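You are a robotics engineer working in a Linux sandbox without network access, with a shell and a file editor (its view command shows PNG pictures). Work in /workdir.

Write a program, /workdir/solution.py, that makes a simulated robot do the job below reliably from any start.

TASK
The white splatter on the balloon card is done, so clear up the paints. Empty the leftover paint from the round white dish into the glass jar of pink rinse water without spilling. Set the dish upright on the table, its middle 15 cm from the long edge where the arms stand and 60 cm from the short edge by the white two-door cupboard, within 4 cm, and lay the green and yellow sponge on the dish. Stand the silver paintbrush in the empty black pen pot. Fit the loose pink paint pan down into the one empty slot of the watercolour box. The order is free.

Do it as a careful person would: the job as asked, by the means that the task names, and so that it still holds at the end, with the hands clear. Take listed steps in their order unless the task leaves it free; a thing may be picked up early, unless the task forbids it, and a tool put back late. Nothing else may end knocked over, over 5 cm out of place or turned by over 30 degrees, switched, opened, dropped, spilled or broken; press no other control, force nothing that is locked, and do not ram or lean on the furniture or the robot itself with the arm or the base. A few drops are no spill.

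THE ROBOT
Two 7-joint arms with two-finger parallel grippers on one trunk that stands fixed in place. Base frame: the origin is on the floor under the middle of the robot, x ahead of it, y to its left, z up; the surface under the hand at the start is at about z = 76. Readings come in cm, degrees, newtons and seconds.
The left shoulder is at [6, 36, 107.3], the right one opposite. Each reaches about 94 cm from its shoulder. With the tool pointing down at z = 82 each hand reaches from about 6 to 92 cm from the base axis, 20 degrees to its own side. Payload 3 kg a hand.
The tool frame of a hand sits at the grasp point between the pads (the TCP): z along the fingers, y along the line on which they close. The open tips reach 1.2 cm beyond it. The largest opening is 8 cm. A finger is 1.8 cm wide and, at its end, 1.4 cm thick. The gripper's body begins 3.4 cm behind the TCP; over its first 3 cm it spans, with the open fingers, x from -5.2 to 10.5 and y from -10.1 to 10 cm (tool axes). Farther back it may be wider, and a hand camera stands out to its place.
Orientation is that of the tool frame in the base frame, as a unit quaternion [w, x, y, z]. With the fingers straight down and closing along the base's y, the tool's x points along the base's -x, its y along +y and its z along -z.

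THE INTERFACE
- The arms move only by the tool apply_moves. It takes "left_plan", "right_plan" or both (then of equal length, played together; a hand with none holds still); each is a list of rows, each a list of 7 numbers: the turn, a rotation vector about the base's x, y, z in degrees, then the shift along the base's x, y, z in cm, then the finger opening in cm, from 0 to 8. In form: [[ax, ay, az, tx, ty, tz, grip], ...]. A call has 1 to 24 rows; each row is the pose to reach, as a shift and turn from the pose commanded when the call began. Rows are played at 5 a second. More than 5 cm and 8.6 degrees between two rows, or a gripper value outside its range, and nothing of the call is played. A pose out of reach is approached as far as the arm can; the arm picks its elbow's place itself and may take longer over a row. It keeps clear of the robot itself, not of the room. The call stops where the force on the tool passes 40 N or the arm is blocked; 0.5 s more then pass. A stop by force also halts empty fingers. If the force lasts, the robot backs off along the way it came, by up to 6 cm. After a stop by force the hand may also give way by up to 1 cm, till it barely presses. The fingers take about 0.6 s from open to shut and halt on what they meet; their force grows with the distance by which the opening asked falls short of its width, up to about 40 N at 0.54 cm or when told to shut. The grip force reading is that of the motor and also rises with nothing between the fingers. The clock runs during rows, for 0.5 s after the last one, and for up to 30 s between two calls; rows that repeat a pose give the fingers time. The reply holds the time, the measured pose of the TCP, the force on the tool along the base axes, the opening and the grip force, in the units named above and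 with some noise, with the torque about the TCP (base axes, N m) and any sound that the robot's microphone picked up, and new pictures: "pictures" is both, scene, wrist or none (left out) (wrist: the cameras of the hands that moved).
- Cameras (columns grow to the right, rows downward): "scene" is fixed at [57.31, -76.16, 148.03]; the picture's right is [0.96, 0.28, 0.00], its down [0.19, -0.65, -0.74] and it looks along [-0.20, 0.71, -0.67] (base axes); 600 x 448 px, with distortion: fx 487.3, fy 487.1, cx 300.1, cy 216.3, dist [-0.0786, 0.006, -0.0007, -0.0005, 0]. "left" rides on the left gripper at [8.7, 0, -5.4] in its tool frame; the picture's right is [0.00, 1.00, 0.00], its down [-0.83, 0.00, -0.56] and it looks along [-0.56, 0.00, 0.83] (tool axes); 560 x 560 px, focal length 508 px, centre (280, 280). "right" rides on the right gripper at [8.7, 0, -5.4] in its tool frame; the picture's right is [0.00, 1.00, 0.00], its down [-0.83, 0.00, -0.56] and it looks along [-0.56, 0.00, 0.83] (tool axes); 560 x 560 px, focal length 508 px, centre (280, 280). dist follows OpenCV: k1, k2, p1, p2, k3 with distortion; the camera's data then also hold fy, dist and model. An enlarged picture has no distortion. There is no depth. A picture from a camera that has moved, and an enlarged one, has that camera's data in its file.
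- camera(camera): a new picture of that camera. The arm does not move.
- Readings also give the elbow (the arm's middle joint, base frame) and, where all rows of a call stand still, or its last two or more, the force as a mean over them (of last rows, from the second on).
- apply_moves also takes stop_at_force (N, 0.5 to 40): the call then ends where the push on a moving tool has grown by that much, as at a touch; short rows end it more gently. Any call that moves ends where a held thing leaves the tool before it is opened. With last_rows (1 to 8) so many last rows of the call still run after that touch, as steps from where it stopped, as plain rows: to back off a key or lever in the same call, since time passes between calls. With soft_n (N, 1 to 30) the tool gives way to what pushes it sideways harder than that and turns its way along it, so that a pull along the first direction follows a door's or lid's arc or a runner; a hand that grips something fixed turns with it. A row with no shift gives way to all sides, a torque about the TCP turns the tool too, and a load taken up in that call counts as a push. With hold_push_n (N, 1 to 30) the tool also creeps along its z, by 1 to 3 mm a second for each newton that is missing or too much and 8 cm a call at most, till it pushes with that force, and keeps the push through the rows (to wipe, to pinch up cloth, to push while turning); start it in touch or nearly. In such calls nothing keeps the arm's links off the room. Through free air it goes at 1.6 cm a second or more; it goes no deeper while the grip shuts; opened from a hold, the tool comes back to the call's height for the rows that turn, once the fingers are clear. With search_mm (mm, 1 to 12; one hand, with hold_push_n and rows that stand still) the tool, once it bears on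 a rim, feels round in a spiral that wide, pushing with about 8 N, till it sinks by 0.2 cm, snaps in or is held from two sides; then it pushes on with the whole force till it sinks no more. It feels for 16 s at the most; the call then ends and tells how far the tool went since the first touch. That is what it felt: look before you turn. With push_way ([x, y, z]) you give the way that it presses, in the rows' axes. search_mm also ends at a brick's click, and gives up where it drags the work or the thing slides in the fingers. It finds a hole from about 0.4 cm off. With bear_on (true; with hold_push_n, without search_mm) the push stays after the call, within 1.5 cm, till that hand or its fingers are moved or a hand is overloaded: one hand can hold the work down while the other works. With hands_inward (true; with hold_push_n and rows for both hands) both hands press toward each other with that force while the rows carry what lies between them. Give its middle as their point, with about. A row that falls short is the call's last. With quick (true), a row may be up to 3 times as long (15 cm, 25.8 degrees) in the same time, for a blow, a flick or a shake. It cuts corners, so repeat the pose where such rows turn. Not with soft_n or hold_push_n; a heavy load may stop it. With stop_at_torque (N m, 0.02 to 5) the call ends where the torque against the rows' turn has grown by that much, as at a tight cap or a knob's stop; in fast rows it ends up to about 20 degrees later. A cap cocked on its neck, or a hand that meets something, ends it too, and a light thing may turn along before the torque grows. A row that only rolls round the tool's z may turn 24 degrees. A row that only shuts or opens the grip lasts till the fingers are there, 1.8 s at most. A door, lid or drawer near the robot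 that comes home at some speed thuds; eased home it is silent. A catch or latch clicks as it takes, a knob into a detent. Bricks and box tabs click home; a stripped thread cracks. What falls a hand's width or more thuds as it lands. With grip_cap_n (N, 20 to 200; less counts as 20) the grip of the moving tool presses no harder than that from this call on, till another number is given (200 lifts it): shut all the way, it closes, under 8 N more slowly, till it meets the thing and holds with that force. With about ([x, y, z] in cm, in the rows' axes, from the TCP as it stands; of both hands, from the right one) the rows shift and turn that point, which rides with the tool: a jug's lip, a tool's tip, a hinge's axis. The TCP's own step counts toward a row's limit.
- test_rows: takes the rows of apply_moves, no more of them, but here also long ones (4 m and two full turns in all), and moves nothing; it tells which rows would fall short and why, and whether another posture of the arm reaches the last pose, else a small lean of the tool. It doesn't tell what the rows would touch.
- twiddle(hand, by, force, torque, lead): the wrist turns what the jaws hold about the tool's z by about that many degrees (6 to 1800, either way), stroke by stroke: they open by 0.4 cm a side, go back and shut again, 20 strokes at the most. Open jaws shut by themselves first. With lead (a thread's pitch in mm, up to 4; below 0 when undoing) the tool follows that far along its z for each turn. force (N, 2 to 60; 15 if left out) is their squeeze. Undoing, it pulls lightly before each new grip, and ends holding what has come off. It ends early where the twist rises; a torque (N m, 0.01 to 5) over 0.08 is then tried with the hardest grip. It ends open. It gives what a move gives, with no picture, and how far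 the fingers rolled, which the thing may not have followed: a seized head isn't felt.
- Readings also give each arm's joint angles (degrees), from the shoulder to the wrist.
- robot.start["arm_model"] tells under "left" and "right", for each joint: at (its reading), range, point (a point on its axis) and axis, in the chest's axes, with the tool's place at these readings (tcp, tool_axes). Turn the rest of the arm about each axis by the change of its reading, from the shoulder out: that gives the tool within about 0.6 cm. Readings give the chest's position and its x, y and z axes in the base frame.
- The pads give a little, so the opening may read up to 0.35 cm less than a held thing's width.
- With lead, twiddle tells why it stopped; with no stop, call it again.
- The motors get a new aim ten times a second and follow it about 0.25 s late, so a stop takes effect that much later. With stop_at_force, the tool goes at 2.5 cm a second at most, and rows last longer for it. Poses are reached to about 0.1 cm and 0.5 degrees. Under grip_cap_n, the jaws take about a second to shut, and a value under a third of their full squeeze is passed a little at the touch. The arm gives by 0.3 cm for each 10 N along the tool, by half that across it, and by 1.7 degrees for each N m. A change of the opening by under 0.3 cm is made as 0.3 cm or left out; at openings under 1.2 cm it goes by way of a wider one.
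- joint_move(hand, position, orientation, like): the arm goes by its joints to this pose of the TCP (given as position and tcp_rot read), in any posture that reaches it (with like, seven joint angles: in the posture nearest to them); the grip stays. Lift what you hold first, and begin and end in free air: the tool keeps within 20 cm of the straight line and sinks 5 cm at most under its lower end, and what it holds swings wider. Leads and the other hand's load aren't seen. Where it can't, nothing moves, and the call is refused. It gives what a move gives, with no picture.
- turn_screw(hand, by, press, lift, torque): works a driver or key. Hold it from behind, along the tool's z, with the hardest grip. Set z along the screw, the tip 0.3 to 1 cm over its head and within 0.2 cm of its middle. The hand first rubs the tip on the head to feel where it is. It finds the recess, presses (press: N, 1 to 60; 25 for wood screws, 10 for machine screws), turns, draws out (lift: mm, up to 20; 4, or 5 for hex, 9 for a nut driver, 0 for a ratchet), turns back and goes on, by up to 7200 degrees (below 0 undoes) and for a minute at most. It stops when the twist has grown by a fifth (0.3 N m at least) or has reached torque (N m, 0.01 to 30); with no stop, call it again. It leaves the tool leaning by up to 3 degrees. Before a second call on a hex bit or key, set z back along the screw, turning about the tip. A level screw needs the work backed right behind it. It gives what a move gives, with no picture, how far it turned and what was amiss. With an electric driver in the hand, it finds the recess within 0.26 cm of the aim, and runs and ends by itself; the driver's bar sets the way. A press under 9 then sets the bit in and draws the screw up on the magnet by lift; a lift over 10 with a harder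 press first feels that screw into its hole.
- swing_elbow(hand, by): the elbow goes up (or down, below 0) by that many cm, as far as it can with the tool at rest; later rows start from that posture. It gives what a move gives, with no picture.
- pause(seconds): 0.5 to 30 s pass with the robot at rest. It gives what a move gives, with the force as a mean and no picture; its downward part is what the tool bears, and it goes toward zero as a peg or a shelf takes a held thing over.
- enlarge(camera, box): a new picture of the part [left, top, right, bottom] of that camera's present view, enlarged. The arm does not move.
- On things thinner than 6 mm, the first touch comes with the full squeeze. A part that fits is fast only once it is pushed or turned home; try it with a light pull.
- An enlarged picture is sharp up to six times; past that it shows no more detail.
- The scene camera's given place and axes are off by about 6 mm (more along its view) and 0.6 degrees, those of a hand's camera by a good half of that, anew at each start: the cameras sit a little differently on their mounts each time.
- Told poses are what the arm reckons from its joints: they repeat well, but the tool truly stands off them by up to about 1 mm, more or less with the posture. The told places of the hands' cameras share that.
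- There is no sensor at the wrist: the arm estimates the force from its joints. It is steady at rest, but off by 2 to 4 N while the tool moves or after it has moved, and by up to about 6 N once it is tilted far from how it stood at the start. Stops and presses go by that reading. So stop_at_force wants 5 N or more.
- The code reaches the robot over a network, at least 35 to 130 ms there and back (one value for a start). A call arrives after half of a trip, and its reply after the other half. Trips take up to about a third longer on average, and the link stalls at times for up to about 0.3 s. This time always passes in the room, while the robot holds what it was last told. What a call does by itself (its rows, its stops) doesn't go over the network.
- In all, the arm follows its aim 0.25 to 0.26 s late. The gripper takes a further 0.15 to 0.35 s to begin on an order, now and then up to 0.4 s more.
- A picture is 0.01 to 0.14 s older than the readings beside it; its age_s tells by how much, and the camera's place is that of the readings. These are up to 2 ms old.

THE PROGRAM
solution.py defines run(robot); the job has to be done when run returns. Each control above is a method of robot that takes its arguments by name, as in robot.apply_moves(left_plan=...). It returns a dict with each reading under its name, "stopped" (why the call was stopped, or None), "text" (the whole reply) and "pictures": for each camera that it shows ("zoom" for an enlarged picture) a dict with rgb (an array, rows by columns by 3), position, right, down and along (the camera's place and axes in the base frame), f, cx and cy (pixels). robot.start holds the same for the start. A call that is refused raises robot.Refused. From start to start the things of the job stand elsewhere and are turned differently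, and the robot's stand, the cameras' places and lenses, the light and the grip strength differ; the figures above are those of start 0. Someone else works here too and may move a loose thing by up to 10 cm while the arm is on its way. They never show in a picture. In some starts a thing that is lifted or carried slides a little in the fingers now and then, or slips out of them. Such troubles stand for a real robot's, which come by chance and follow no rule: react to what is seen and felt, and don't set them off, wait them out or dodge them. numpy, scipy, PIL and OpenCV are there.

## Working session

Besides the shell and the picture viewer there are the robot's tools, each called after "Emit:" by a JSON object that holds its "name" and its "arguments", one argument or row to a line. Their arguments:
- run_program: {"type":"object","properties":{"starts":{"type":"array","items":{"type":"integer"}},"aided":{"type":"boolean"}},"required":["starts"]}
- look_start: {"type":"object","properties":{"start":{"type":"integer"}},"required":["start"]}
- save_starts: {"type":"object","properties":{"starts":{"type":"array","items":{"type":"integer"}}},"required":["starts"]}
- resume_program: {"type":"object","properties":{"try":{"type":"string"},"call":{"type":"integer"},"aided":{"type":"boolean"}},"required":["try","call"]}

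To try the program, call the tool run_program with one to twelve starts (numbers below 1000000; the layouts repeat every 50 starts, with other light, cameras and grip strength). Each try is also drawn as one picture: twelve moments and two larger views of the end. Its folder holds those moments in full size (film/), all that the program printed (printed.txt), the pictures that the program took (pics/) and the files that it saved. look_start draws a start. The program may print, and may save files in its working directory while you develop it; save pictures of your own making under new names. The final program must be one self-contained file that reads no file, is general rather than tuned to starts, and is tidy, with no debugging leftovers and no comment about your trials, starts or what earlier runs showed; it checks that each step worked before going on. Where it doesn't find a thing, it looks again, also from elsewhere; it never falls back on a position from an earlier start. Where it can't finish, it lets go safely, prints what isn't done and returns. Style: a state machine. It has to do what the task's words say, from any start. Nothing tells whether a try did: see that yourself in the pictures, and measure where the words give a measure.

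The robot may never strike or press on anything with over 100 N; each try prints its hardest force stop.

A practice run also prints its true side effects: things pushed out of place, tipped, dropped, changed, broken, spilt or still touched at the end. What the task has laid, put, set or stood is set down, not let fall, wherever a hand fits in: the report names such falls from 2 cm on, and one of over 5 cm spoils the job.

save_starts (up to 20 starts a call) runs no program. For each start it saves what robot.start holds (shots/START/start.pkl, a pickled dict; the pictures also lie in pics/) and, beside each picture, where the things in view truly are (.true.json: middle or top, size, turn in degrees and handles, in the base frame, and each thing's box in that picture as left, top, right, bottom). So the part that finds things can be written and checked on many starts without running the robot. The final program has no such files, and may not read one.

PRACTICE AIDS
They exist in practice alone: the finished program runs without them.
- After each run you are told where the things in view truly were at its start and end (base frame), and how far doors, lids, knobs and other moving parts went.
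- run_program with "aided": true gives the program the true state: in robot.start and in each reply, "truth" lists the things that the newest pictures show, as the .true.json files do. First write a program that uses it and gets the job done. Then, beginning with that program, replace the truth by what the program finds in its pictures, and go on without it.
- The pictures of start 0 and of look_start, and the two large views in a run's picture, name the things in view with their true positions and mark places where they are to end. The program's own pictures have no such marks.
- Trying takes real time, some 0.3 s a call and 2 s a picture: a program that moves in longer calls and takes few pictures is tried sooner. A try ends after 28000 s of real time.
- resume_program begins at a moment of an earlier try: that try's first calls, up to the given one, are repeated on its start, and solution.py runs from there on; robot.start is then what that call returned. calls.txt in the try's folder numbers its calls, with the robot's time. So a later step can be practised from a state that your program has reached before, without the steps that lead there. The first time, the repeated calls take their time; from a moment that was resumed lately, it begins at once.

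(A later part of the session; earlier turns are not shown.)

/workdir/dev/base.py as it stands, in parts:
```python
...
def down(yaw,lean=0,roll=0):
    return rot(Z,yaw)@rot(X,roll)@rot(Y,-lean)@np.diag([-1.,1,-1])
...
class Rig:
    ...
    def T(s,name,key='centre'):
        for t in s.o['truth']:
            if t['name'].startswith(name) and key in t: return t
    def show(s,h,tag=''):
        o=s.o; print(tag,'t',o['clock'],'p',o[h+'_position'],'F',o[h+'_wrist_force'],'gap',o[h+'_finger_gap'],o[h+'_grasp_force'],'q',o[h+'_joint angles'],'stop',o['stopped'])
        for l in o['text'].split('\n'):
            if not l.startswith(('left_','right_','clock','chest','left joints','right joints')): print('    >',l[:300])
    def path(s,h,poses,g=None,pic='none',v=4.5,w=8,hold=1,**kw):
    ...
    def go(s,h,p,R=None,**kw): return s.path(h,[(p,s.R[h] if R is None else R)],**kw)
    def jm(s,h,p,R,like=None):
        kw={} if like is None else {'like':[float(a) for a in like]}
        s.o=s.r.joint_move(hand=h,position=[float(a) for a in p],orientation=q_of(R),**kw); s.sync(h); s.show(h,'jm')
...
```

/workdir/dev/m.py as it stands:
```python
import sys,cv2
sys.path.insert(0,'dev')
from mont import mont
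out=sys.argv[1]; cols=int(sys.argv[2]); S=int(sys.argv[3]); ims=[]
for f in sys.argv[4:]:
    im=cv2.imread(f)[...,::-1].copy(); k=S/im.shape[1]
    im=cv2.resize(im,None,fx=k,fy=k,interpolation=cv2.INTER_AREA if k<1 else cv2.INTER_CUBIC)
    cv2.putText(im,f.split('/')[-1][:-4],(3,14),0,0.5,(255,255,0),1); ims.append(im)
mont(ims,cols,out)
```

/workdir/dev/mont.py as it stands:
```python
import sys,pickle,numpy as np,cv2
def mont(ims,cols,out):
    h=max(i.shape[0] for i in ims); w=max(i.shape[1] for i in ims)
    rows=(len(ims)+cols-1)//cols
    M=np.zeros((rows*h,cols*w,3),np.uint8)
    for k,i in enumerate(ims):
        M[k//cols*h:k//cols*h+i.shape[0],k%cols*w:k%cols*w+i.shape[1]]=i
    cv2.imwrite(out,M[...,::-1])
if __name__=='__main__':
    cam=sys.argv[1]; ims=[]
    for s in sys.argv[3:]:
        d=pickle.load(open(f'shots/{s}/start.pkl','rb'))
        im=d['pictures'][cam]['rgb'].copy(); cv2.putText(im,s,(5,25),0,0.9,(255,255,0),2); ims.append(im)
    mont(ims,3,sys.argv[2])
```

Emit:
{"name": "run_program", "arguments": {
  "starts": [12],
  "aided": true
}}

```text
start 12: the program ran to its end; ended at 33 s after 23 calls; force stops 0; side effects: none; picture: runs/005_start12/film.png
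truly, at the start (base frame, cm): rose paint pan middle [51.5, -28.5, 76.6], turned 2.0 degrees; slot of the rose pan in the watercolour box top [73.6, 0.0, 76.8], turned -60.0 degrees; mixing dish middle [25.1, 2.2, 77.4], turned -21.0 degrees; rinsing jar middle [22.7, 23.7, 81.0], turned -37.0 degrees; craft table top [62.0, -15.0, 76.0], turned -90.0 degrees; round paintbrush middle [62.6, -15.2, 77.7], turned 90.0 degrees; pen pot top [51.7, 31.7, 76.4], turned 161.0 degrees; sponge middle [32.7, -19.3, 77.6]; pen pot middle [51.7, 31.7, 80.9], turned 161.0 degrees; cobalt paint pan middle [55.4, 14.9, 77.3], turned -60.0 degrees; ochre paint pan middle [51.7, 12.8, 77.3], turned -60.0 degrees; olive paint pan middle [59.0, 17.0, 77.3], turned -60.0 degrees; balloon card middle [59.6, -13.8, 76.0], turned -90.0 degrees; berry ink pad lid middle [78.8, -24.5, 77.3], turned -95.0 degrees; crimson paint pan middle [62.7, 19.0, 77.3], turned -60.0 degrees; berry ink pad middle [78.8, -24.5, 76.8], turned -95.0 degrees
truly, at the end (base frame, cm): rose paint pan middle [51.5, -28.5, 76.6], turned 2.0 degrees; slot of the rose pan in the watercolour box top [73.6, 0.0, 76.8], turned -60.0 degrees; mixing dish middle [25.1, 2.2, 77.4], turned -21.0 degrees; rinsing jar middle [22.7, 23.7, 81.0], turned -37.0 degrees; craft table top [62.0, -15.0, 76.0], turned -90.0 degrees; round paintbrush middle [62.6, -15.2, 77.7], turned 90.0 degrees; pen pot top [51.7, 31.7, 76.4], turned 161.0 degrees; sponge middle [32.7, -19.3, 77.6]; balloon card middle [59.6, -13.8, 76.0], turned -90.0 degrees; white paint pan middle [62.6, -6.3, 77.4], turned -60.0 degrees; black paint pan middle [59.8, -1.5, 77.4], turned -60.0 degrees; sepia paint pan middle [57.1, 3.3, 77.4], turned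 -60.0 degrees; blank card middle [59.5, -48.5, 76.2], turned -92.0 degrees; rust paint pan middle [54.4, 8.0, 77.4], turned -60.0 degrees; pen pot middle [51.7, 31.7, 80.9], turned 161.0 degrees; purple paint pan middle [66.2, -4.2, 77.4], turned -60.0 degrees
 t 1.6 p [55.04, -21.97, 99.98] F [1.1, 0.9, 0.1] gap 7.99 0.0 q [8.4, -1.4, 7.6, 131.5, 0.2, 49.8, 15.8] stop None
 t 5.1 p [55.01, 18.06, 120.3] F [-0.9, 0.6, -1.8] gap 7.99 0.1 q [30.3, -13.2, -23.0, 121.7, 47.7, 70.4, -99.6] stop None
 t 8.3 p [55.02, -21.97, 100.01] F [2.0, 1.1, 0.7] gap 7.99 0.1 q [9.4, -1.4, 6.5, 131.4, 0.2, 50.1, -74.1] stop None
 t 11.6 p [55.03, -22.02, 100.02] F [1.4, 1.4, 0.9] gap 0.97 0.0 q [8.3, -1.5, 7.6, 131.6, 0.2, 49.8, 16.0] stop None
 t 15.0 p [55.03, -21.94, 100.03] F [-0.4, 0.9, -0.5] gap 0.97 0.2 q [9.4, -1.3, 6.6, 131.3, 0.3, 50.2, -74.3] stop None
 t 18.4 p [50.0, 30.05, 120.03] F [-1.3, 1.5, -0.9] gap 7.99 0.1 q [4.1, -21.1, 3.0, 121.8, 1.1, 79.3, 6.6] stop None
 t 21.6 p [55.05, -22.0, 100.04] F [1.3, -1.5, 0.1] gap 7.99 0.0 q [8.2, -1.5, 7.7, 131.6, 0.3, 49.7, 15.6] stop None
 t 23.3 p [55.39, -27.1, 85.26] F [-0.3, 1.1, 0.4] gap 7.99 0.1 q [6.7, 29.7, 5.7, 109.0, -7.4, 75.4, -3.6] stop None
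 t 27.0 p [54.45, -42.37, 84.38] F [0.2, 0.9, 2.6] gap 7.99 0.0 q [-41.5, 26.2, 23.5, 124.1, 30.3, 58.5, -142.6] stop None
 t 29.4 p [31.18, -24.25, 85.0] F [0.2, 2.7, 1.3] gap 7.99 0.1 q [-38.0, -15.6, 49.3, 173.7, 90.1, 53.8, -156.6] stop None
    > right hand out of reach, approached as far as the arm can: row 8 (row 8: joint 4 at its end (1 is at the shoulder); short by 3.6 cm and 2.0 degrees)
 t 30.2 p [31.2, -24.12, 85.02] F [0.4, 2.9, 2.3] gap 7.99 0.1 q [-37.9, -15.5, 49.4, 173.6, 90.1, 53.8, -156.5] stop None
    > right hand out of reach, approached as far as the arm can: row 1 (row 1: joint 4 at its end (1 is at the shoulder); short by 4.0 cm and 3.0 degrees)
 t 31.2 p [31.48, -23.82, 85.39] F [-0.9, -0.9, 0.7] gap 7.99 0.1 q [-28.5, -14.5, 40.3, 173.6, 89.8, 51.2, -154.4] stop None
    > right hand out of reach, approached as far as the arm can: row 1 (row 1: joint 4 at its end (1 is at the shoulder); short by 2.9 cm and 6.0 degrees)
 t 33.0 p [31.86, -23.02, 85.88] F [-0.3, 0.7, 1.4] gap 7.99 0.1 q [1.0, -12.5, 11.8, 173.7, 90.2, 43.9, -153.0] stop None
    > right hand out of reach, approached as far as the arm can: row 1 (row 1: joint 4 at its end (1 is at the shoulder); short by 2.9 cm and 6.0 degrees)
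```

```bash
cd /workdir; P=runs/005_start12/pics; ls $P/*.png;  python3 dev/m.py view/a.png 3 560 $(ls $P/*.png | sed -n 4,12p);  python3 dev/m.py view/b.png 3 560 $(ls $P/*.png | sed -n 13,21p)
```

```text
runs/005_start12/pics/000_left.png
runs/005_start12/pics/000_right.png
runs/005_start12/pics/000_scene.png
runs/005_start12/pics/002_left.png
runs/005_start12/pics/005_left.png
runs/005_start12/pics/006_zoom.png
runs/005_start12/pics/009_zoom.png
runs/005_start12/pics/010_zoom.png
runs/005_start12/pics/012_zoom.png
runs/005_start12/pics/016_right.png
runs/005_start12/pics/017_zoom.png
runs/005_start12/pics/019_right.png
runs/005_start12/pics/020_zoom.png
runs/005_start12/pics/021_right.png
runs/005_start12/pics/023_zoom.png
runs/005_start12/pics/024_right.png
runs/005_start12/pics/025_zoom.png
runs/005_start12/pics/026_zoom.png
runs/005_start12/pics/027_right.png
runs/005_start12/pics/028_right.png
```

View /workdir/view/a.png

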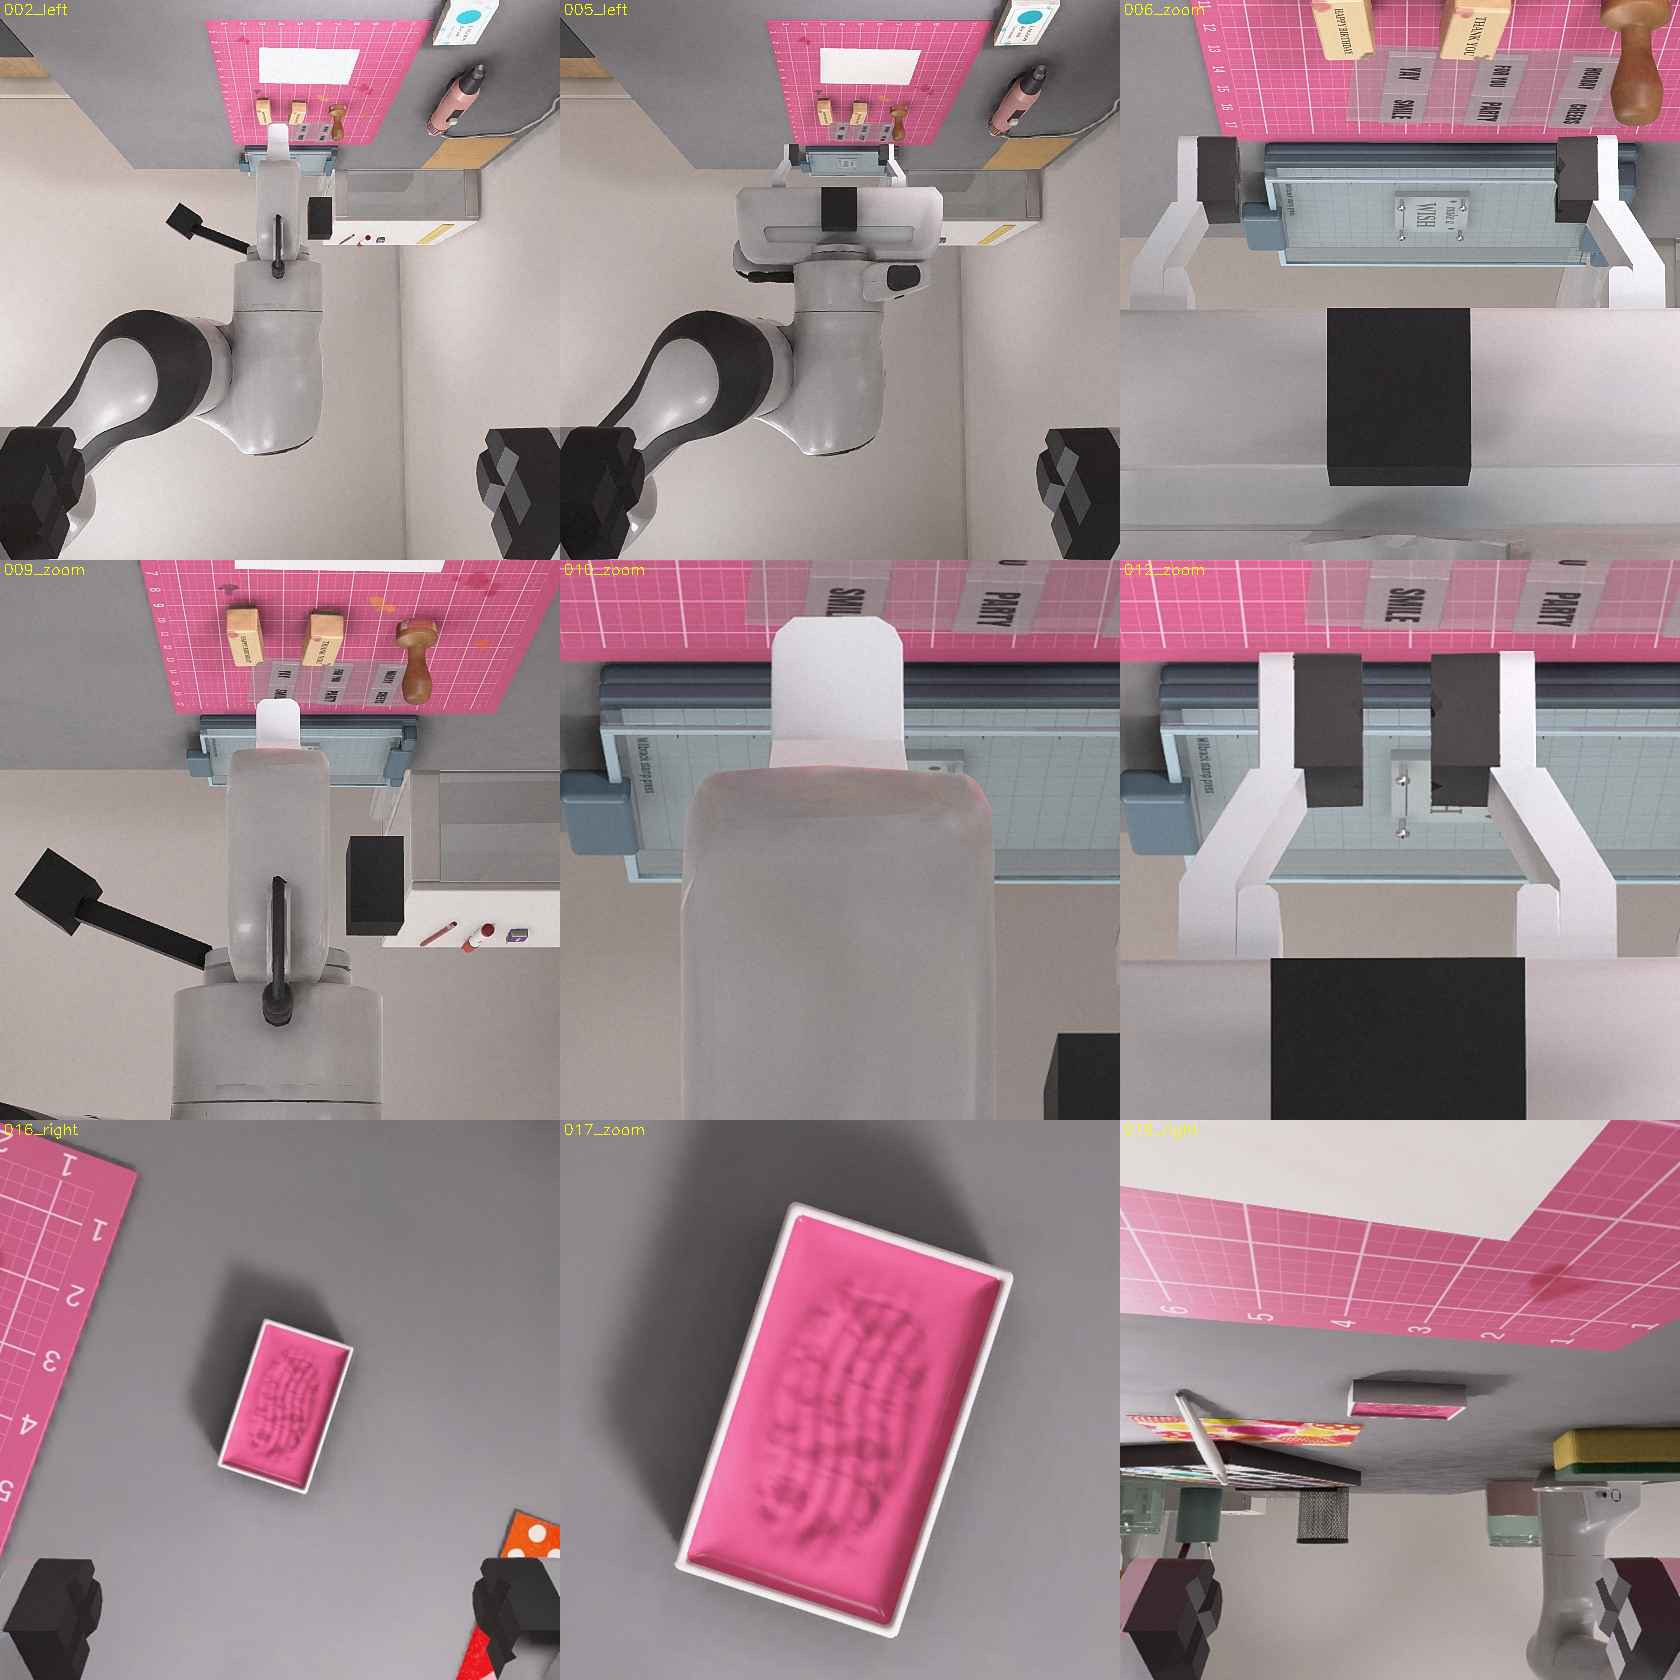

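View /workdir/view/b.png

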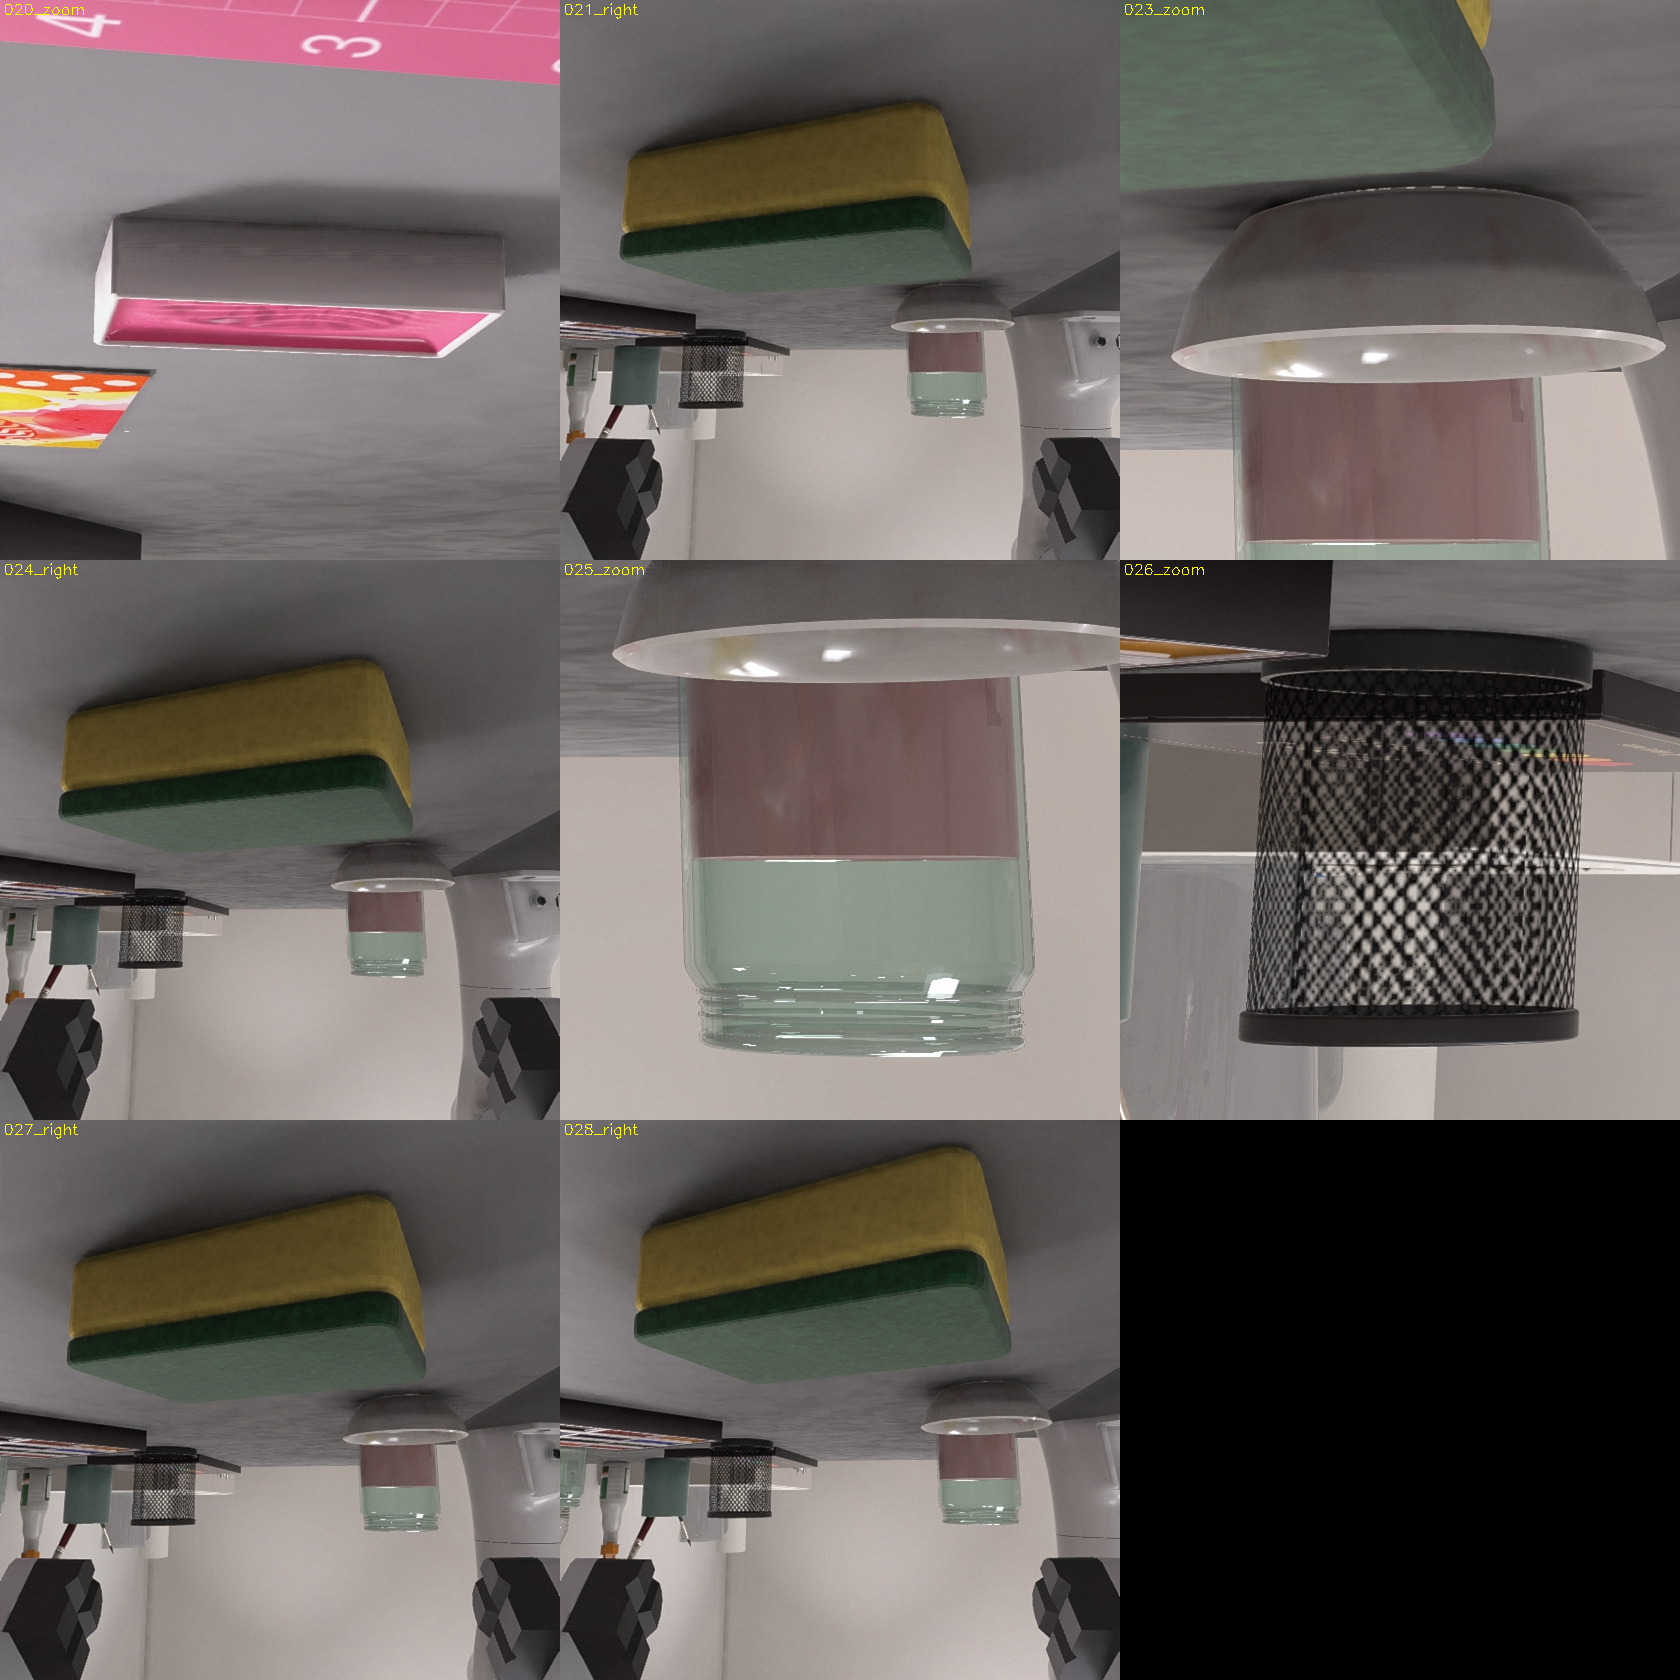

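```bash
cd /workdir; cat > dev/e2.py <<'E'
def run(robot):
    g=Rig(robot); h='right'
    pan=g.T('rose'); slot=g.T('slot','top')
    g.go('left',[35,50,120],down(30))
    L=-25; c=np.array(pan['centre']); yaw=pan['yaw']+90
    R=down(yaw,L)
    g.jm(h,c+[0,0,15],R)
    g.go(h,c+[0,0,4],R,pic='wrist',g=7.5)
    g.go(h,[c[0],c[1],78],R)
    g.go(h,[c[0],c[1],76.8],R,stop_at_force=5,v=.15)
    robot.pause(seconds=.5)
    g.o=robot.pause(seconds=.5); g.show(h)
    off=-R[:,2]*0; off=np.array([0,0,0.]); d=R[:,2].copy(); d[2]=0; d/=np.linalg.norm(d)
    p=np.array([c[0],c[1],78.0])-d*0.2
    g.go(h,p,R,pic='wrist')
    g.go(h,p,R,g=0,grip_cap_n=25,hold=6,pic='wrist'); print(g.T('rose'))
    g.go(h,p+[0,0,8],R,pic='wrist'); print(g.T('rose'))
    R2=down(210,L); s=np.array(slot['top'])
    dR=R2@R.T
    p2=s+[0,0,.55]+dR@(p-[c[0],c[1],76.55])
    g.path(h,[((p+p2)/2+[0,0,12],down((yaw+210)/2,L)),(p2+[0,0,8],R2)],pic='wrist'); print(g.T('rose'))
    g.go(h,p2+[0,0,4],R2,pic='wrist'); print(g.T('rose'))
    g.go(h,p2+[0,0,1.5],R2,pic='wrist'); print(g.T('rose'))
    g.go(h,p2+[0,0,0.3],R2,pic='wrist',stop_at_force=5,v=.1); print(g.T('rose'))
    g.o=robot.pause(seconds=.5); g.show(h)
    g.go(h,g.P[h],g=6.5,hold=4,pic='wrist'); print(g.T('rose'))
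    g.go(h,g.P[h]+[0,0,6],pic='wrist'); print(g.T('rose'))
    robot.enlarge(camera='right',box=[140,140,420,420])
E
cat dev/base.py dev/e2.py > solution.py
```

```text
(no output)
```

Emit:
{"name": "run_program", "arguments": {
  "starts": [12],
  "aided": true
}}

```text
start 12: the program ran to its end; ended at 28 s after 18 calls; force stops 0; side effects: none; picture: runs/006_start12/film.png
truly, at the start (base frame, cm): rose paint pan middle [51.5, -28.5, 76.6], turned 2.0 degrees; slot of the rose pan in the watercolour box top [73.6, 0.0, 76.8], turned -60.0 degrees; mixing dish middle [25.1, 2.2, 77.4], turned -21.0 degrees; rinsing jar middle [22.7, 23.7, 81.0], turned -37.0 degrees; craft table top [62.0, -15.0, 76.0], turned -90.0 degrees; round paintbrush middle [62.6, -15.2, 77.7], turned 90.0 degrees; pen pot top [51.7, 31.7, 76.4], turned 161.0 degrees; sponge middle [32.7, -19.3, 77.6]; pen pot middle [51.7, 31.7, 80.9], turned 161.0 degrees; cobalt paint pan middle [55.4, 14.9, 77.3], turned -60.0 degrees; ochre paint pan middle [51.7, 12.8, 77.3], turned -60.0 degrees; olive paint pan middle [59.0, 17.0, 77.3], turned -60.0 degrees; balloon card middle [59.6, -13.8, 76.0], turned -90.0 degrees; berry ink pad lid middle [78.8, -24.5, 77.3], turned -95.0 degrees; crimson paint pan middle [62.7, 19.0, 77.3], turned -60.0 degrees; berry ink pad middle [78.8, -24.5, 76.8], turned -95.0 degrees
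truly, at the end (base frame, cm): rose paint pan middle [73.5, 0.0, 77.9], turned 120.0 degrees; slot of the rose pan in the watercolour box top [73.6, 0.0, 76.8], turned -60.0 degrees; rinsing jar middle [22.7, 23.7, 81.0], turned -37.0 degrees; craft table top [62.0, -15.0, 76.0], turned -90.0 degrees; round paintbrush middle [62.6, -15.2, 77.7], turned 90.0 degrees; pen pot top [51.7, 31.7, 76.4], turned 161.0 degrees; sponge middle [32.7, -19.3, 77.6]; sky blue paint pan middle [69.9, -2.1, 77.4], turned -60.0 degrees; leaf green paint pan middle [70.8, 4.8, 77.4], turned -60.0 degrees; mint paint pan middle [67.2, 2.7, 77.4], turned -60.0 degrees; purple paint pan middle [66.2, -4.2, 77.4], turned -60.0 degrees; indigo paint pan middle [63.5, 0.6, 77.4], turned -60.0 degrees; lemon paint pan middle [68.1, 9.5, 77.4], turned -60.0 degrees; teal paint pan middle [64.5, 7.4, 77.4], turned -60.0 degrees; white paint pan middle [62.6, -6.3, 77.4], turned -60.0 degrees; watercolour box middle [62.3, 6.2, 77.0], turned -60.0 degrees
 stop None
 t 14.2 p [51.48, -28.35, 78.01] F [1.6, 1.2, 0.3] gap 5.38 22.6 q [9.7, 23.9, 3.9, 135.6, -48.5, 36.2, -34.8] stop None
{'name': 'rose paint pan', 'centre': [51.4, -28.5, 76.6], 'size': [5.5, 3.3, 1.1], 'yaw': 2.0, 'tilt': 0, 'foot_top_z': [76.0, 77.1]}
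 t 15.3 p [51.45, -28.29, 85.98] F [2.0, 2.1, 1.5] gap 5.38 23.1 q [7.7, 11.5, 7.4, 138.8, -39.4, 43.0, -44.7] stop None
{'name': 'rose paint pan', 'centre': [51.4, -28.4, 84.6], 'size': [5.5, 3.3, 1.1], 'yaw': 2.0, 'tilt': 0, 'foot_top_z': [84.0, 85.1]}
 t 19.4 p [73.37, -0.11, 86.82] F [-1.3, 1.7, 0.7] gap 5.38 22.9 q [-0.6, 50.0, 32.5, 91.1, -47.7, 25.4, -153.5] stop None
{'name': 'rose paint pan', 'centre': [73.4, -0.1, 85.3], 'size': [5.5, 3.3, 1.1], 'yaw': 120.0, 'tilt': 1, 'foot_top_z': [84.8, 85.9]}
 t 20.4 p [73.4, -0.09, 82.76] F [0.2, -0.4, 0.1] gap 5.38 23.1 q [1.4, 54.0, 29.6, 89.2, -49.9, 22.6, -151.8] stop None
{'name': 'rose paint pan', 'centre': [73.5, 0.0, 81.3], 'size': [5.5, 3.3, 1.1], 'yaw': 120.0, 'tilt': 1, 'foot_top_z': [80.7, 81.9]}
 t 21.4 p [73.39, -0.08, 80.26] F [0.4, -1.1, 0.3] gap 5.38 23.0 q [2.8, 56.8, 27.8, 87.6, -51.1, 20.9, -150.8] stop None
{'name': 'rose paint pan', 'centre': [73.5, 0.0, 78.8], 'size': [5.5, 3.3, 1.1], 'yaw': 120.0, 'tilt': 0, 'foot_top_z': [78.2, 79.4]}
 t 23.4 p [73.39, -0.1, 79.92] F [-1.3, 2.2, 2.7] gap 5.38 23.2 q [2.9, 57.2, 27.7, 87.3, -51.2, 20.8, -150.8] stop stopped in row 7 (right hand): the force on the tool changed by as much as was asked; the commanded pose now lies on the row's line, as far along as the tool got
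    > stopped in row 7 (right hand): the force on the tool changed by as much as was asked; the commanded pose now lies on the row's line, as far along as the tool got
{'name': 'rose paint pan', 'centre': [73.5, 0.0, 78.5], 'size': [5.5, 3.3, 1.1], 'yaw': 120.0, 'tilt': 1, 'foot_top_z': [77.9, 79.0]}
 t 24.5 p [73.39, -0.1, 79.93] F [-1.4, 2.4, 2.5] gap 5.38 22.5 q [2.9, 57.2, 27.7, 87.3, -51.2, 20.8, -150.8] stop None
 t 26.3 p [73.39, -0.1, 79.93] F [-1.3, 2.2, 1.5] gap 6.5 0.0 q [2.9, 57.2, 27.7, 87.3, -51.2, 20.8, -150.8] stop None
{'name': 'rose paint pan', 'centre': [73.5, 0.0, 77.9], 'size': [5.5, 3.3, 1.1], 'yaw': 120.0, 'tilt': 21, 'foot_top_z': [76.8, 79.0]}
 t 27.4 p [73.39, -0.1, 85.88] F [1.8, 1.5, -0.7] gap 6.5 0.1 q [-0.3, 51.0, 32.0, 90.6, -48.1, 24.8, -153.2] stop None
{'name': 'rose paint pan', 'centre': [73.5, 0.0, 77.9], 'size': [5.5, 3.3, 1.1], 'yaw': 120.0, 'tilt': 21, 'foot_top_z': [76.8, 79.0]}
```

```bash
cd /workdir; R=runs/006_start12; P=$R/pics; head -12 $R/printed.txt; cat $R/calls.txt | tr '\n' ';';  python3 dev/m.py view/a.png 3 560 $(ls $P/*.png | sed -n '4p;6p;8,14p')
```

```text
 t 2.2 p [34.96, 50.06, 120.01] F [-0.2, 0.9, -1.8] gap 7.99 0.1 q [-11.2, -43.8, -10.3, 138.1, -7.1, 85.6, 11.9] stop None
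jm t 4.4 p [51.51, -28.53, 91.62] F [2.3, 1.2, 0.4] gap 7.99 0.1 q [7.8, 3.7, 8.1, 139.1, -33.6, 48.8, -51.2] stop None
 t 5.8 p [51.48, -28.48, 80.56] F [-0.1, 2.1, 1.2] gap 7.51 0.0 q [9.0, 19.8, 5.0, 137.0, -45.8, 38.3, -37.8] stop None
 t 6.8 p [51.51, -28.48, 77.96] F [1.4, 0.1, 2.0] gap 7.51 0.0 q [9.6, 24.0, 3.9, 135.6, -48.6, 36.1, -34.8] stop None
 t 8.7 p [51.55, -28.43, 77.49] F [1.7, -0.2, 0.9] gap 7.51 0.0 q [9.8, 24.8, 3.7, 135.2, -49.1, 35.8, -34.3] stop stopped in row 7 (right hand): the force on the tool changed by as much as was asked; the commanded pose now lies on the row's line, as far along as the tool got
    > stopped in row 7 (right hand): the force on the tool changed by as much as was asked; the commanded pose now lies on the row's line, as far along as the tool got
 t 10.8 p [51.51, -28.44, 77.49] F [2.4, -0.6, 0.4] gap 7.51 0.1 q [9.8, 24.7, 3.6, 135.3, -49.1, 35.8, -34.3] stop None
 t 11.8 p [51.47, -28.35, 78.01] F [1.6, 1.2, 0.3] gap 7.51 0.0 q [9.7, 23.9, 3.9, 135.6, -48.5, 36.2, -34.8] stop None
 t 14.2 p [51.48, -28.35, 78.01] F [1.6, 1.2, 0.3] gap 5.38 22.6 q [9.7, 23.9, 3.9, 135.6, -48.5, 36.2, -34.8] stop None
{'name': 'rose paint pan', 'centre': [51.4, -28.5, 76.6], 'size': [5.5, 3.3, 1.1], 'yaw': 2.0, 'tilt': 0, 'foot_top_z': [76.0, 77.1]}
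 t 15.3 p [51.45, -28.29, 85.98] F [2.0, 2.1, 1.5] gap 5.38 23.1 q [7.7, 11.5, 7.4, 138.8, -39.4, 43.0, -44.7] stop None
{'name': 'rose paint pan', 'centre': [51.4, -28.4, 84.6], 'size': [5.5, 3.3, 1.1], 'yaw': 2.0, 'tilt': 0, 'foot_top_z': [84.0, 85.1]}
1 2.2 s apply_moves;2 4.4 s joint_move;3 5.8 s apply_moves;4 6.8 s apply_moves;5 8.7 s apply_moves;6 9.8 s pause;7 10.8 s pause;8 11.8 s apply_moves;9 14.2 s apply_moves;10 15.3 s apply_moves;11 19.4 s apply_moves;12 20.4 s apply_moves;13 21.4 s apply_moves;14 23.4 s apply_moves;15 24.5 s pause;16 26.3 s apply_moves;17 27.4 s apply_moves;18 27.5 s enlarge;
```

View /workdir/view/a.png

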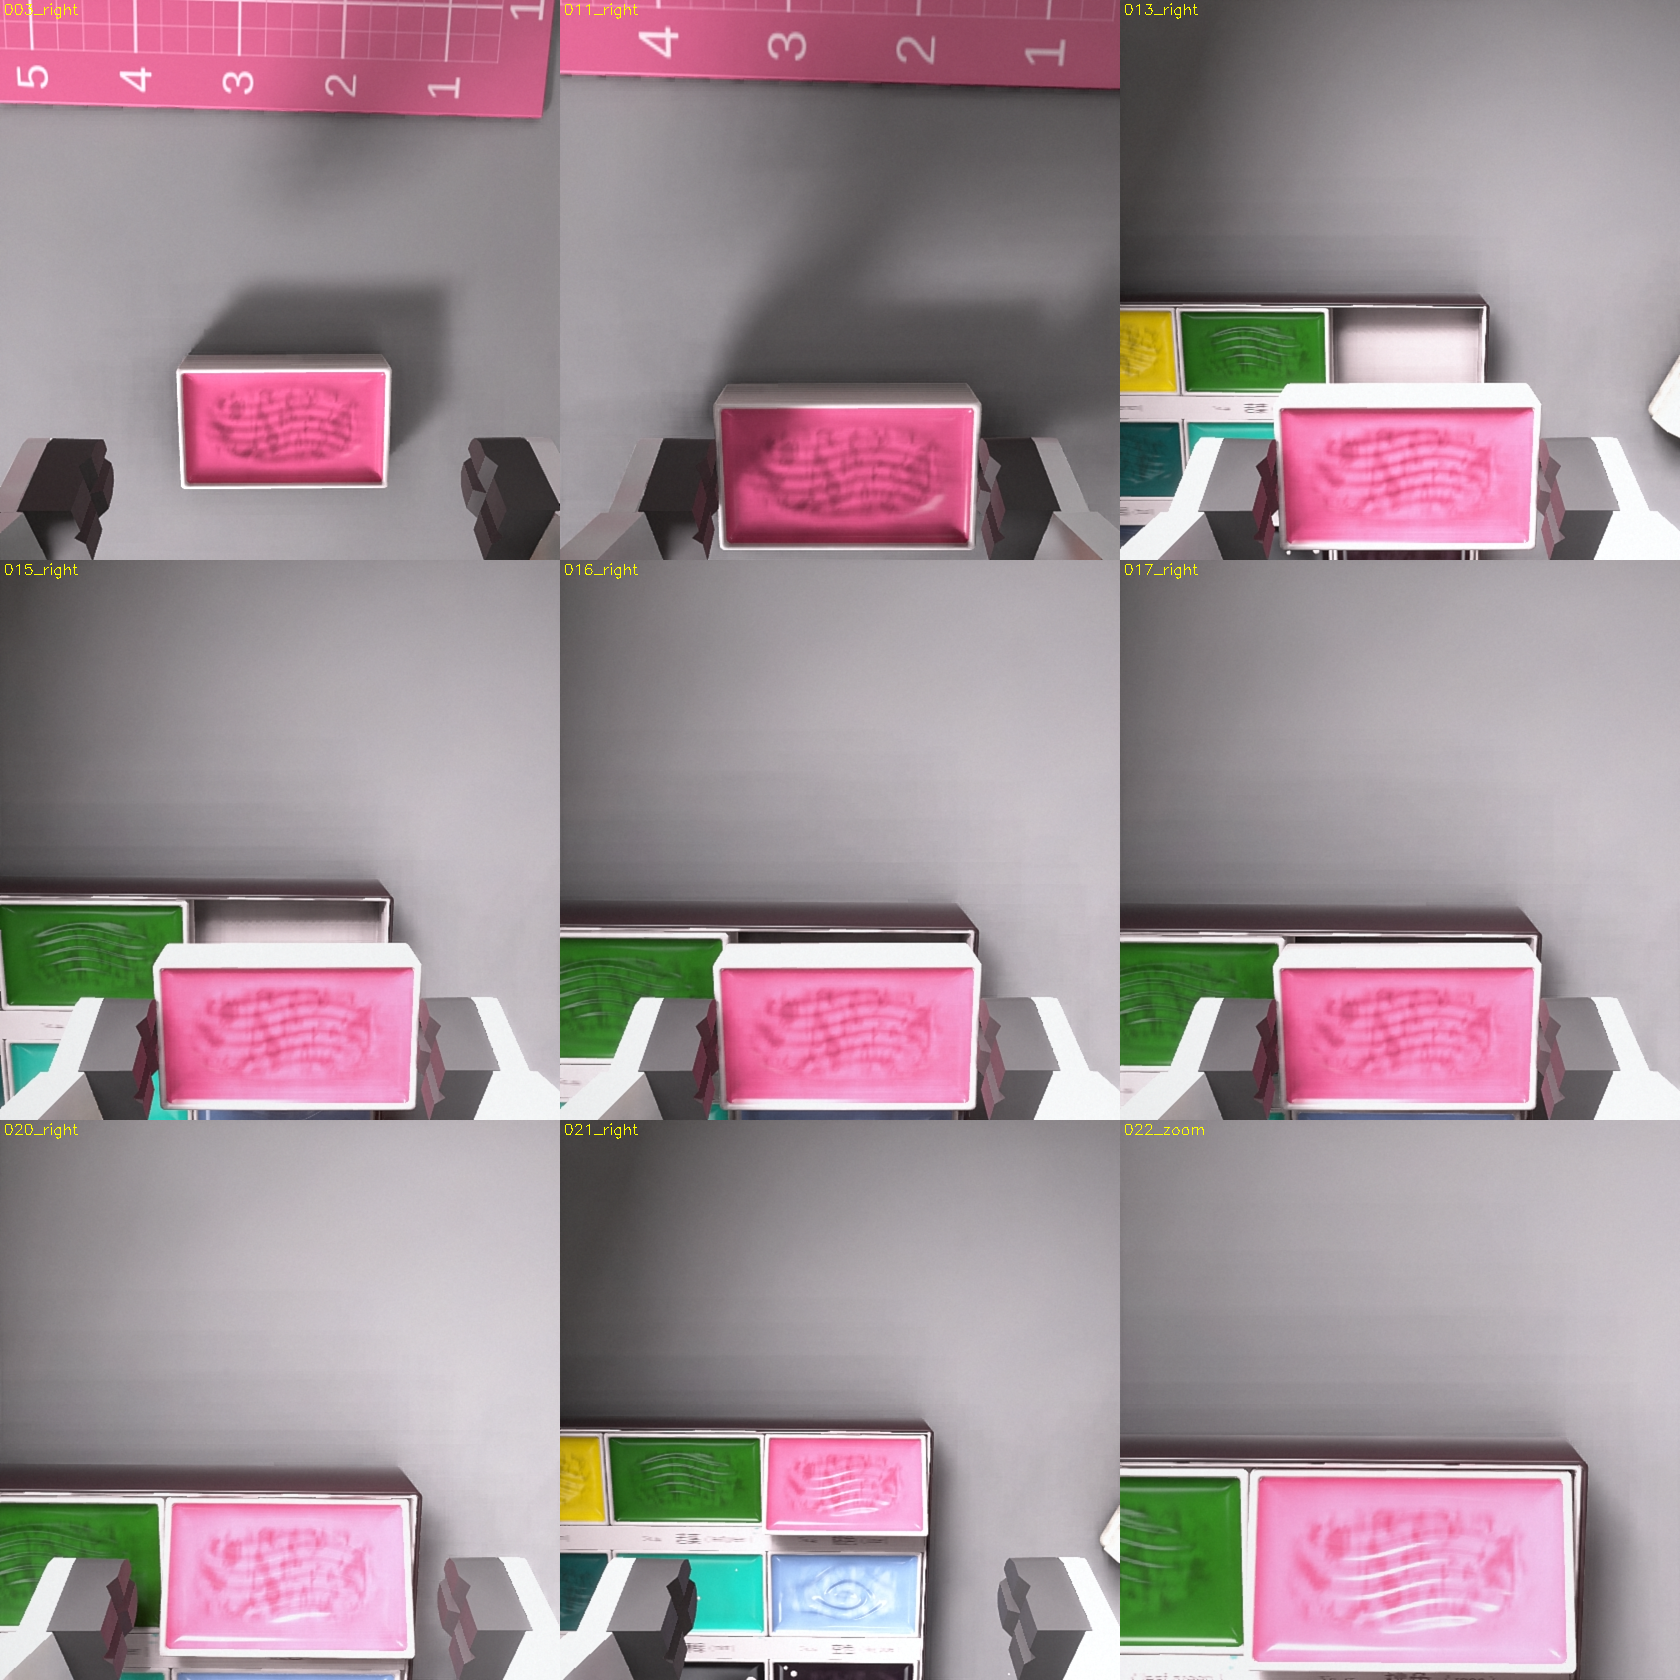

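```bash
cd /workdir; cat > dev/e3.py <<'E'
def run(robot):
    g=Rig(robot); h='right'; g.g[h]=0; g.show=lambda *a:None
    p0=g.P[h].copy(); R=g.R[h].copy(); u=np.array([np.cos(np.radians(30)),.5,0]); v=np.cross(Z,u)
    for a,b in [(x,0) for x in (.05,.1,.15,.2,.25,.3)]+[(.15,y) for y in (-.2,-.15,-.1,-.05,.05,.1,.15,.2)]:
        p=p0+a*u+b*v
        g.go(h,p,R,hold=2); q=np.array(g.o[h+'_position'])-p0
        o=g.go(h,p-[0,0,.75],R,stop_at_force=5,v=.08)
        t=g.T('rose'); e=np.array(o[h+'_position'])-p0
        print(a,b,'at',round(q@u,3),round(q@v,3),'end',round(e@u,3),round(e@v,3),round(e[2],2),o[h+'_wrist_force'],bool(o['stopped']),t['centre'],t['tilt'])
        g.go(h,p,R)
E
cat dev/base.py dev/e3.py > solution.py
```

```text
(no output)
```

Emit:
{"name": "resume_program", "arguments": {
  "try": "runs/006_start12",
  "call": 13,
  "aided": true
}}

```text
start 12: the program ran to its end; ended at 81 s after 42 calls; force stops 0; side effects: pan rose is still touched; picture: runs/007_start12/film.png
truly, at the start (base frame, cm): rose paint pan middle [51.5, -28.5, 76.6], turned 2.0 degrees; slot of the rose pan in the watercolour box top [73.6, 0.0, 76.8], turned -60.0 degrees; mixing dish middle [25.1, 2.2, 77.4], turned -21.0 degrees; rinsing jar middle [22.7, 23.7, 81.0], turned -37.0 degrees; craft table top [62.0, -15.0, 76.0], turned -90.0 degrees; round paintbrush middle [62.6, -15.2, 77.7], turned 90.0 degrees; pen pot top [51.7, 31.7, 76.4], turned 161.0 degrees; sponge middle [32.7, -19.3, 77.6]; pen pot middle [51.7, 31.7, 80.9], turned 161.0 degrees; cobalt paint pan middle [55.4, 14.9, 77.3], turned -60.0 degrees; ochre paint pan middle [51.7, 12.8, 77.3], turned -60.0 degrees; olive paint pan middle [59.0, 17.0, 77.3],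 turned -60.0 degrees; balloon card middle [59.6, -13.8, 76.0], turned -90.0 degrees; berry ink pad lid middle [78.8, -24.5, 77.3], turned -95.0 degrees; crimson paint pan middle [62.7, 19.0, 77.3], turned -60.0 degrees; berry ink pad middle [78.8, -24.5, 76.8], turned -95.0 degrees
truly, at the end (base frame, cm): rose paint pan middle [73.5, 0.2, 78.7], turned 120.0 degrees; slot of the rose pan in the watercolour box top [73.6, 0.0, 76.8], turned -60.0 degrees; rinsing jar middle [22.7, 23.7, 81.0], turned -37.0 degrees; craft table top [62.0, -15.0, 76.0], turned -90.0 degrees; round paintbrush middle [62.6, -15.2, 77.7], turned 90.0 degrees; pen pot top [51.7, 31.7, 76.4], turned 161.0 degrees; sponge middle [32.7, -19.3, 77.6]; sky blue paint pan middle [69.9, -2.1, 77.4], turned -60.0 degrees; leaf green paint pan middle [70.9, 4.8, 77.4], turned -60.0 degrees; mint paint pan middle [67.2, 2.7, 77.4], turned -60.0 degrees; purple paint pan middle [66.3, -4.2, 77.4], turned -60.0 degrees; indigo paint pan middle [63.5, 0.6, 77.4], turned -60.0 degrees; lemon paint pan middle [68.1, 9.5, 77.4], turned -60.0 degrees; teal paint pan middle [64.5, 7.4, 77.4], turned -60.0 degrees; white paint pan middle [62.6, -6.3, 77.4], turned -60.0 degrees; watercolour box middle [62.4, 6.2, 77.0], turned -60.0 degrees
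0.05 0 at 0.0 0.0 end -0.001 -0.022 -0.33 [-0.7, -0.8, 1.3] True [73.5, 0.0, 78.5] 1
0.1 0 at 0.146 -0.027 end 0.103 -0.002 -0.24 [0.4, 1.0, 1.5] True [73.6, 0.0, 78.5] 1
0.15 0 at 0.115 -0.02 end 0.133 -0.03 -0.27 [-1.5, 0.9, -0.3] True [73.6, 0.0, 78.5] 0
0.2 0 at 0.194 0.015 end 0.258 -0.033 -0.26 [-0.2, 1.0, -0.3] True [73.7, 0.1, 78.6] 1
0.25 0 at 0.188 0.065 end 0.202 0.01 -0.24 [0.9, 0.8, 0.9] True [73.6, 0.1, 78.6] 1
0.3 0 at 0.286 0.055 end 0.303 0.045 -0.25 [-0.1, 1.0, 2.8] True [73.7, 0.2, 78.5] 0
0.15 -0.2 at 0.182 -0.244 end 0.197 -0.218 -0.23 [-0.5, 0.8, 1.2] True [73.8, -0.1, 78.6] 1
0.15 -0.15 at 0.133 -0.169 end 0.094 -0.158 -0.28 [0.5, 1.8, 3.1] True [73.6, -0.1, 78.5] 1
0.15 -0.1 at 0.173 -0.1 end 0.184 -0.141 -0.26 [1.4, -1.6, 1.4] True [73.7, 0.0, 78.5] 0
0.15 -0.05 at 0.113 -0.065 end 0.107 -0.015 -0.33 [0.0, 1.3, 1.4] True [73.6, 0.0, 78.5] 0
0.15 0.05 at 0.171 0.017 end 0.148 0.076 -0.31 [1.6, 1.7, 1.9] True [73.6, 0.1, 78.5] 1
0.15 0.1 at 0.138 0.059 end 0.178 0.048 -0.24 [1.5, 1.8, 3.1] True [73.6, 0.1, 78.6] 1
0.15 0.15 at 0.083 0.183 end 0.105 0.182 -0.31 [-0.6, 2.4, 0.8] True [73.5, 0.2, 78.5] 0
0.15 0.2 at 0.157 0.152 end 0.192 0.132 -0.25 [-0.6, 1.9, 2.0] True [73.6, 0.2, 78.5] 0
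```

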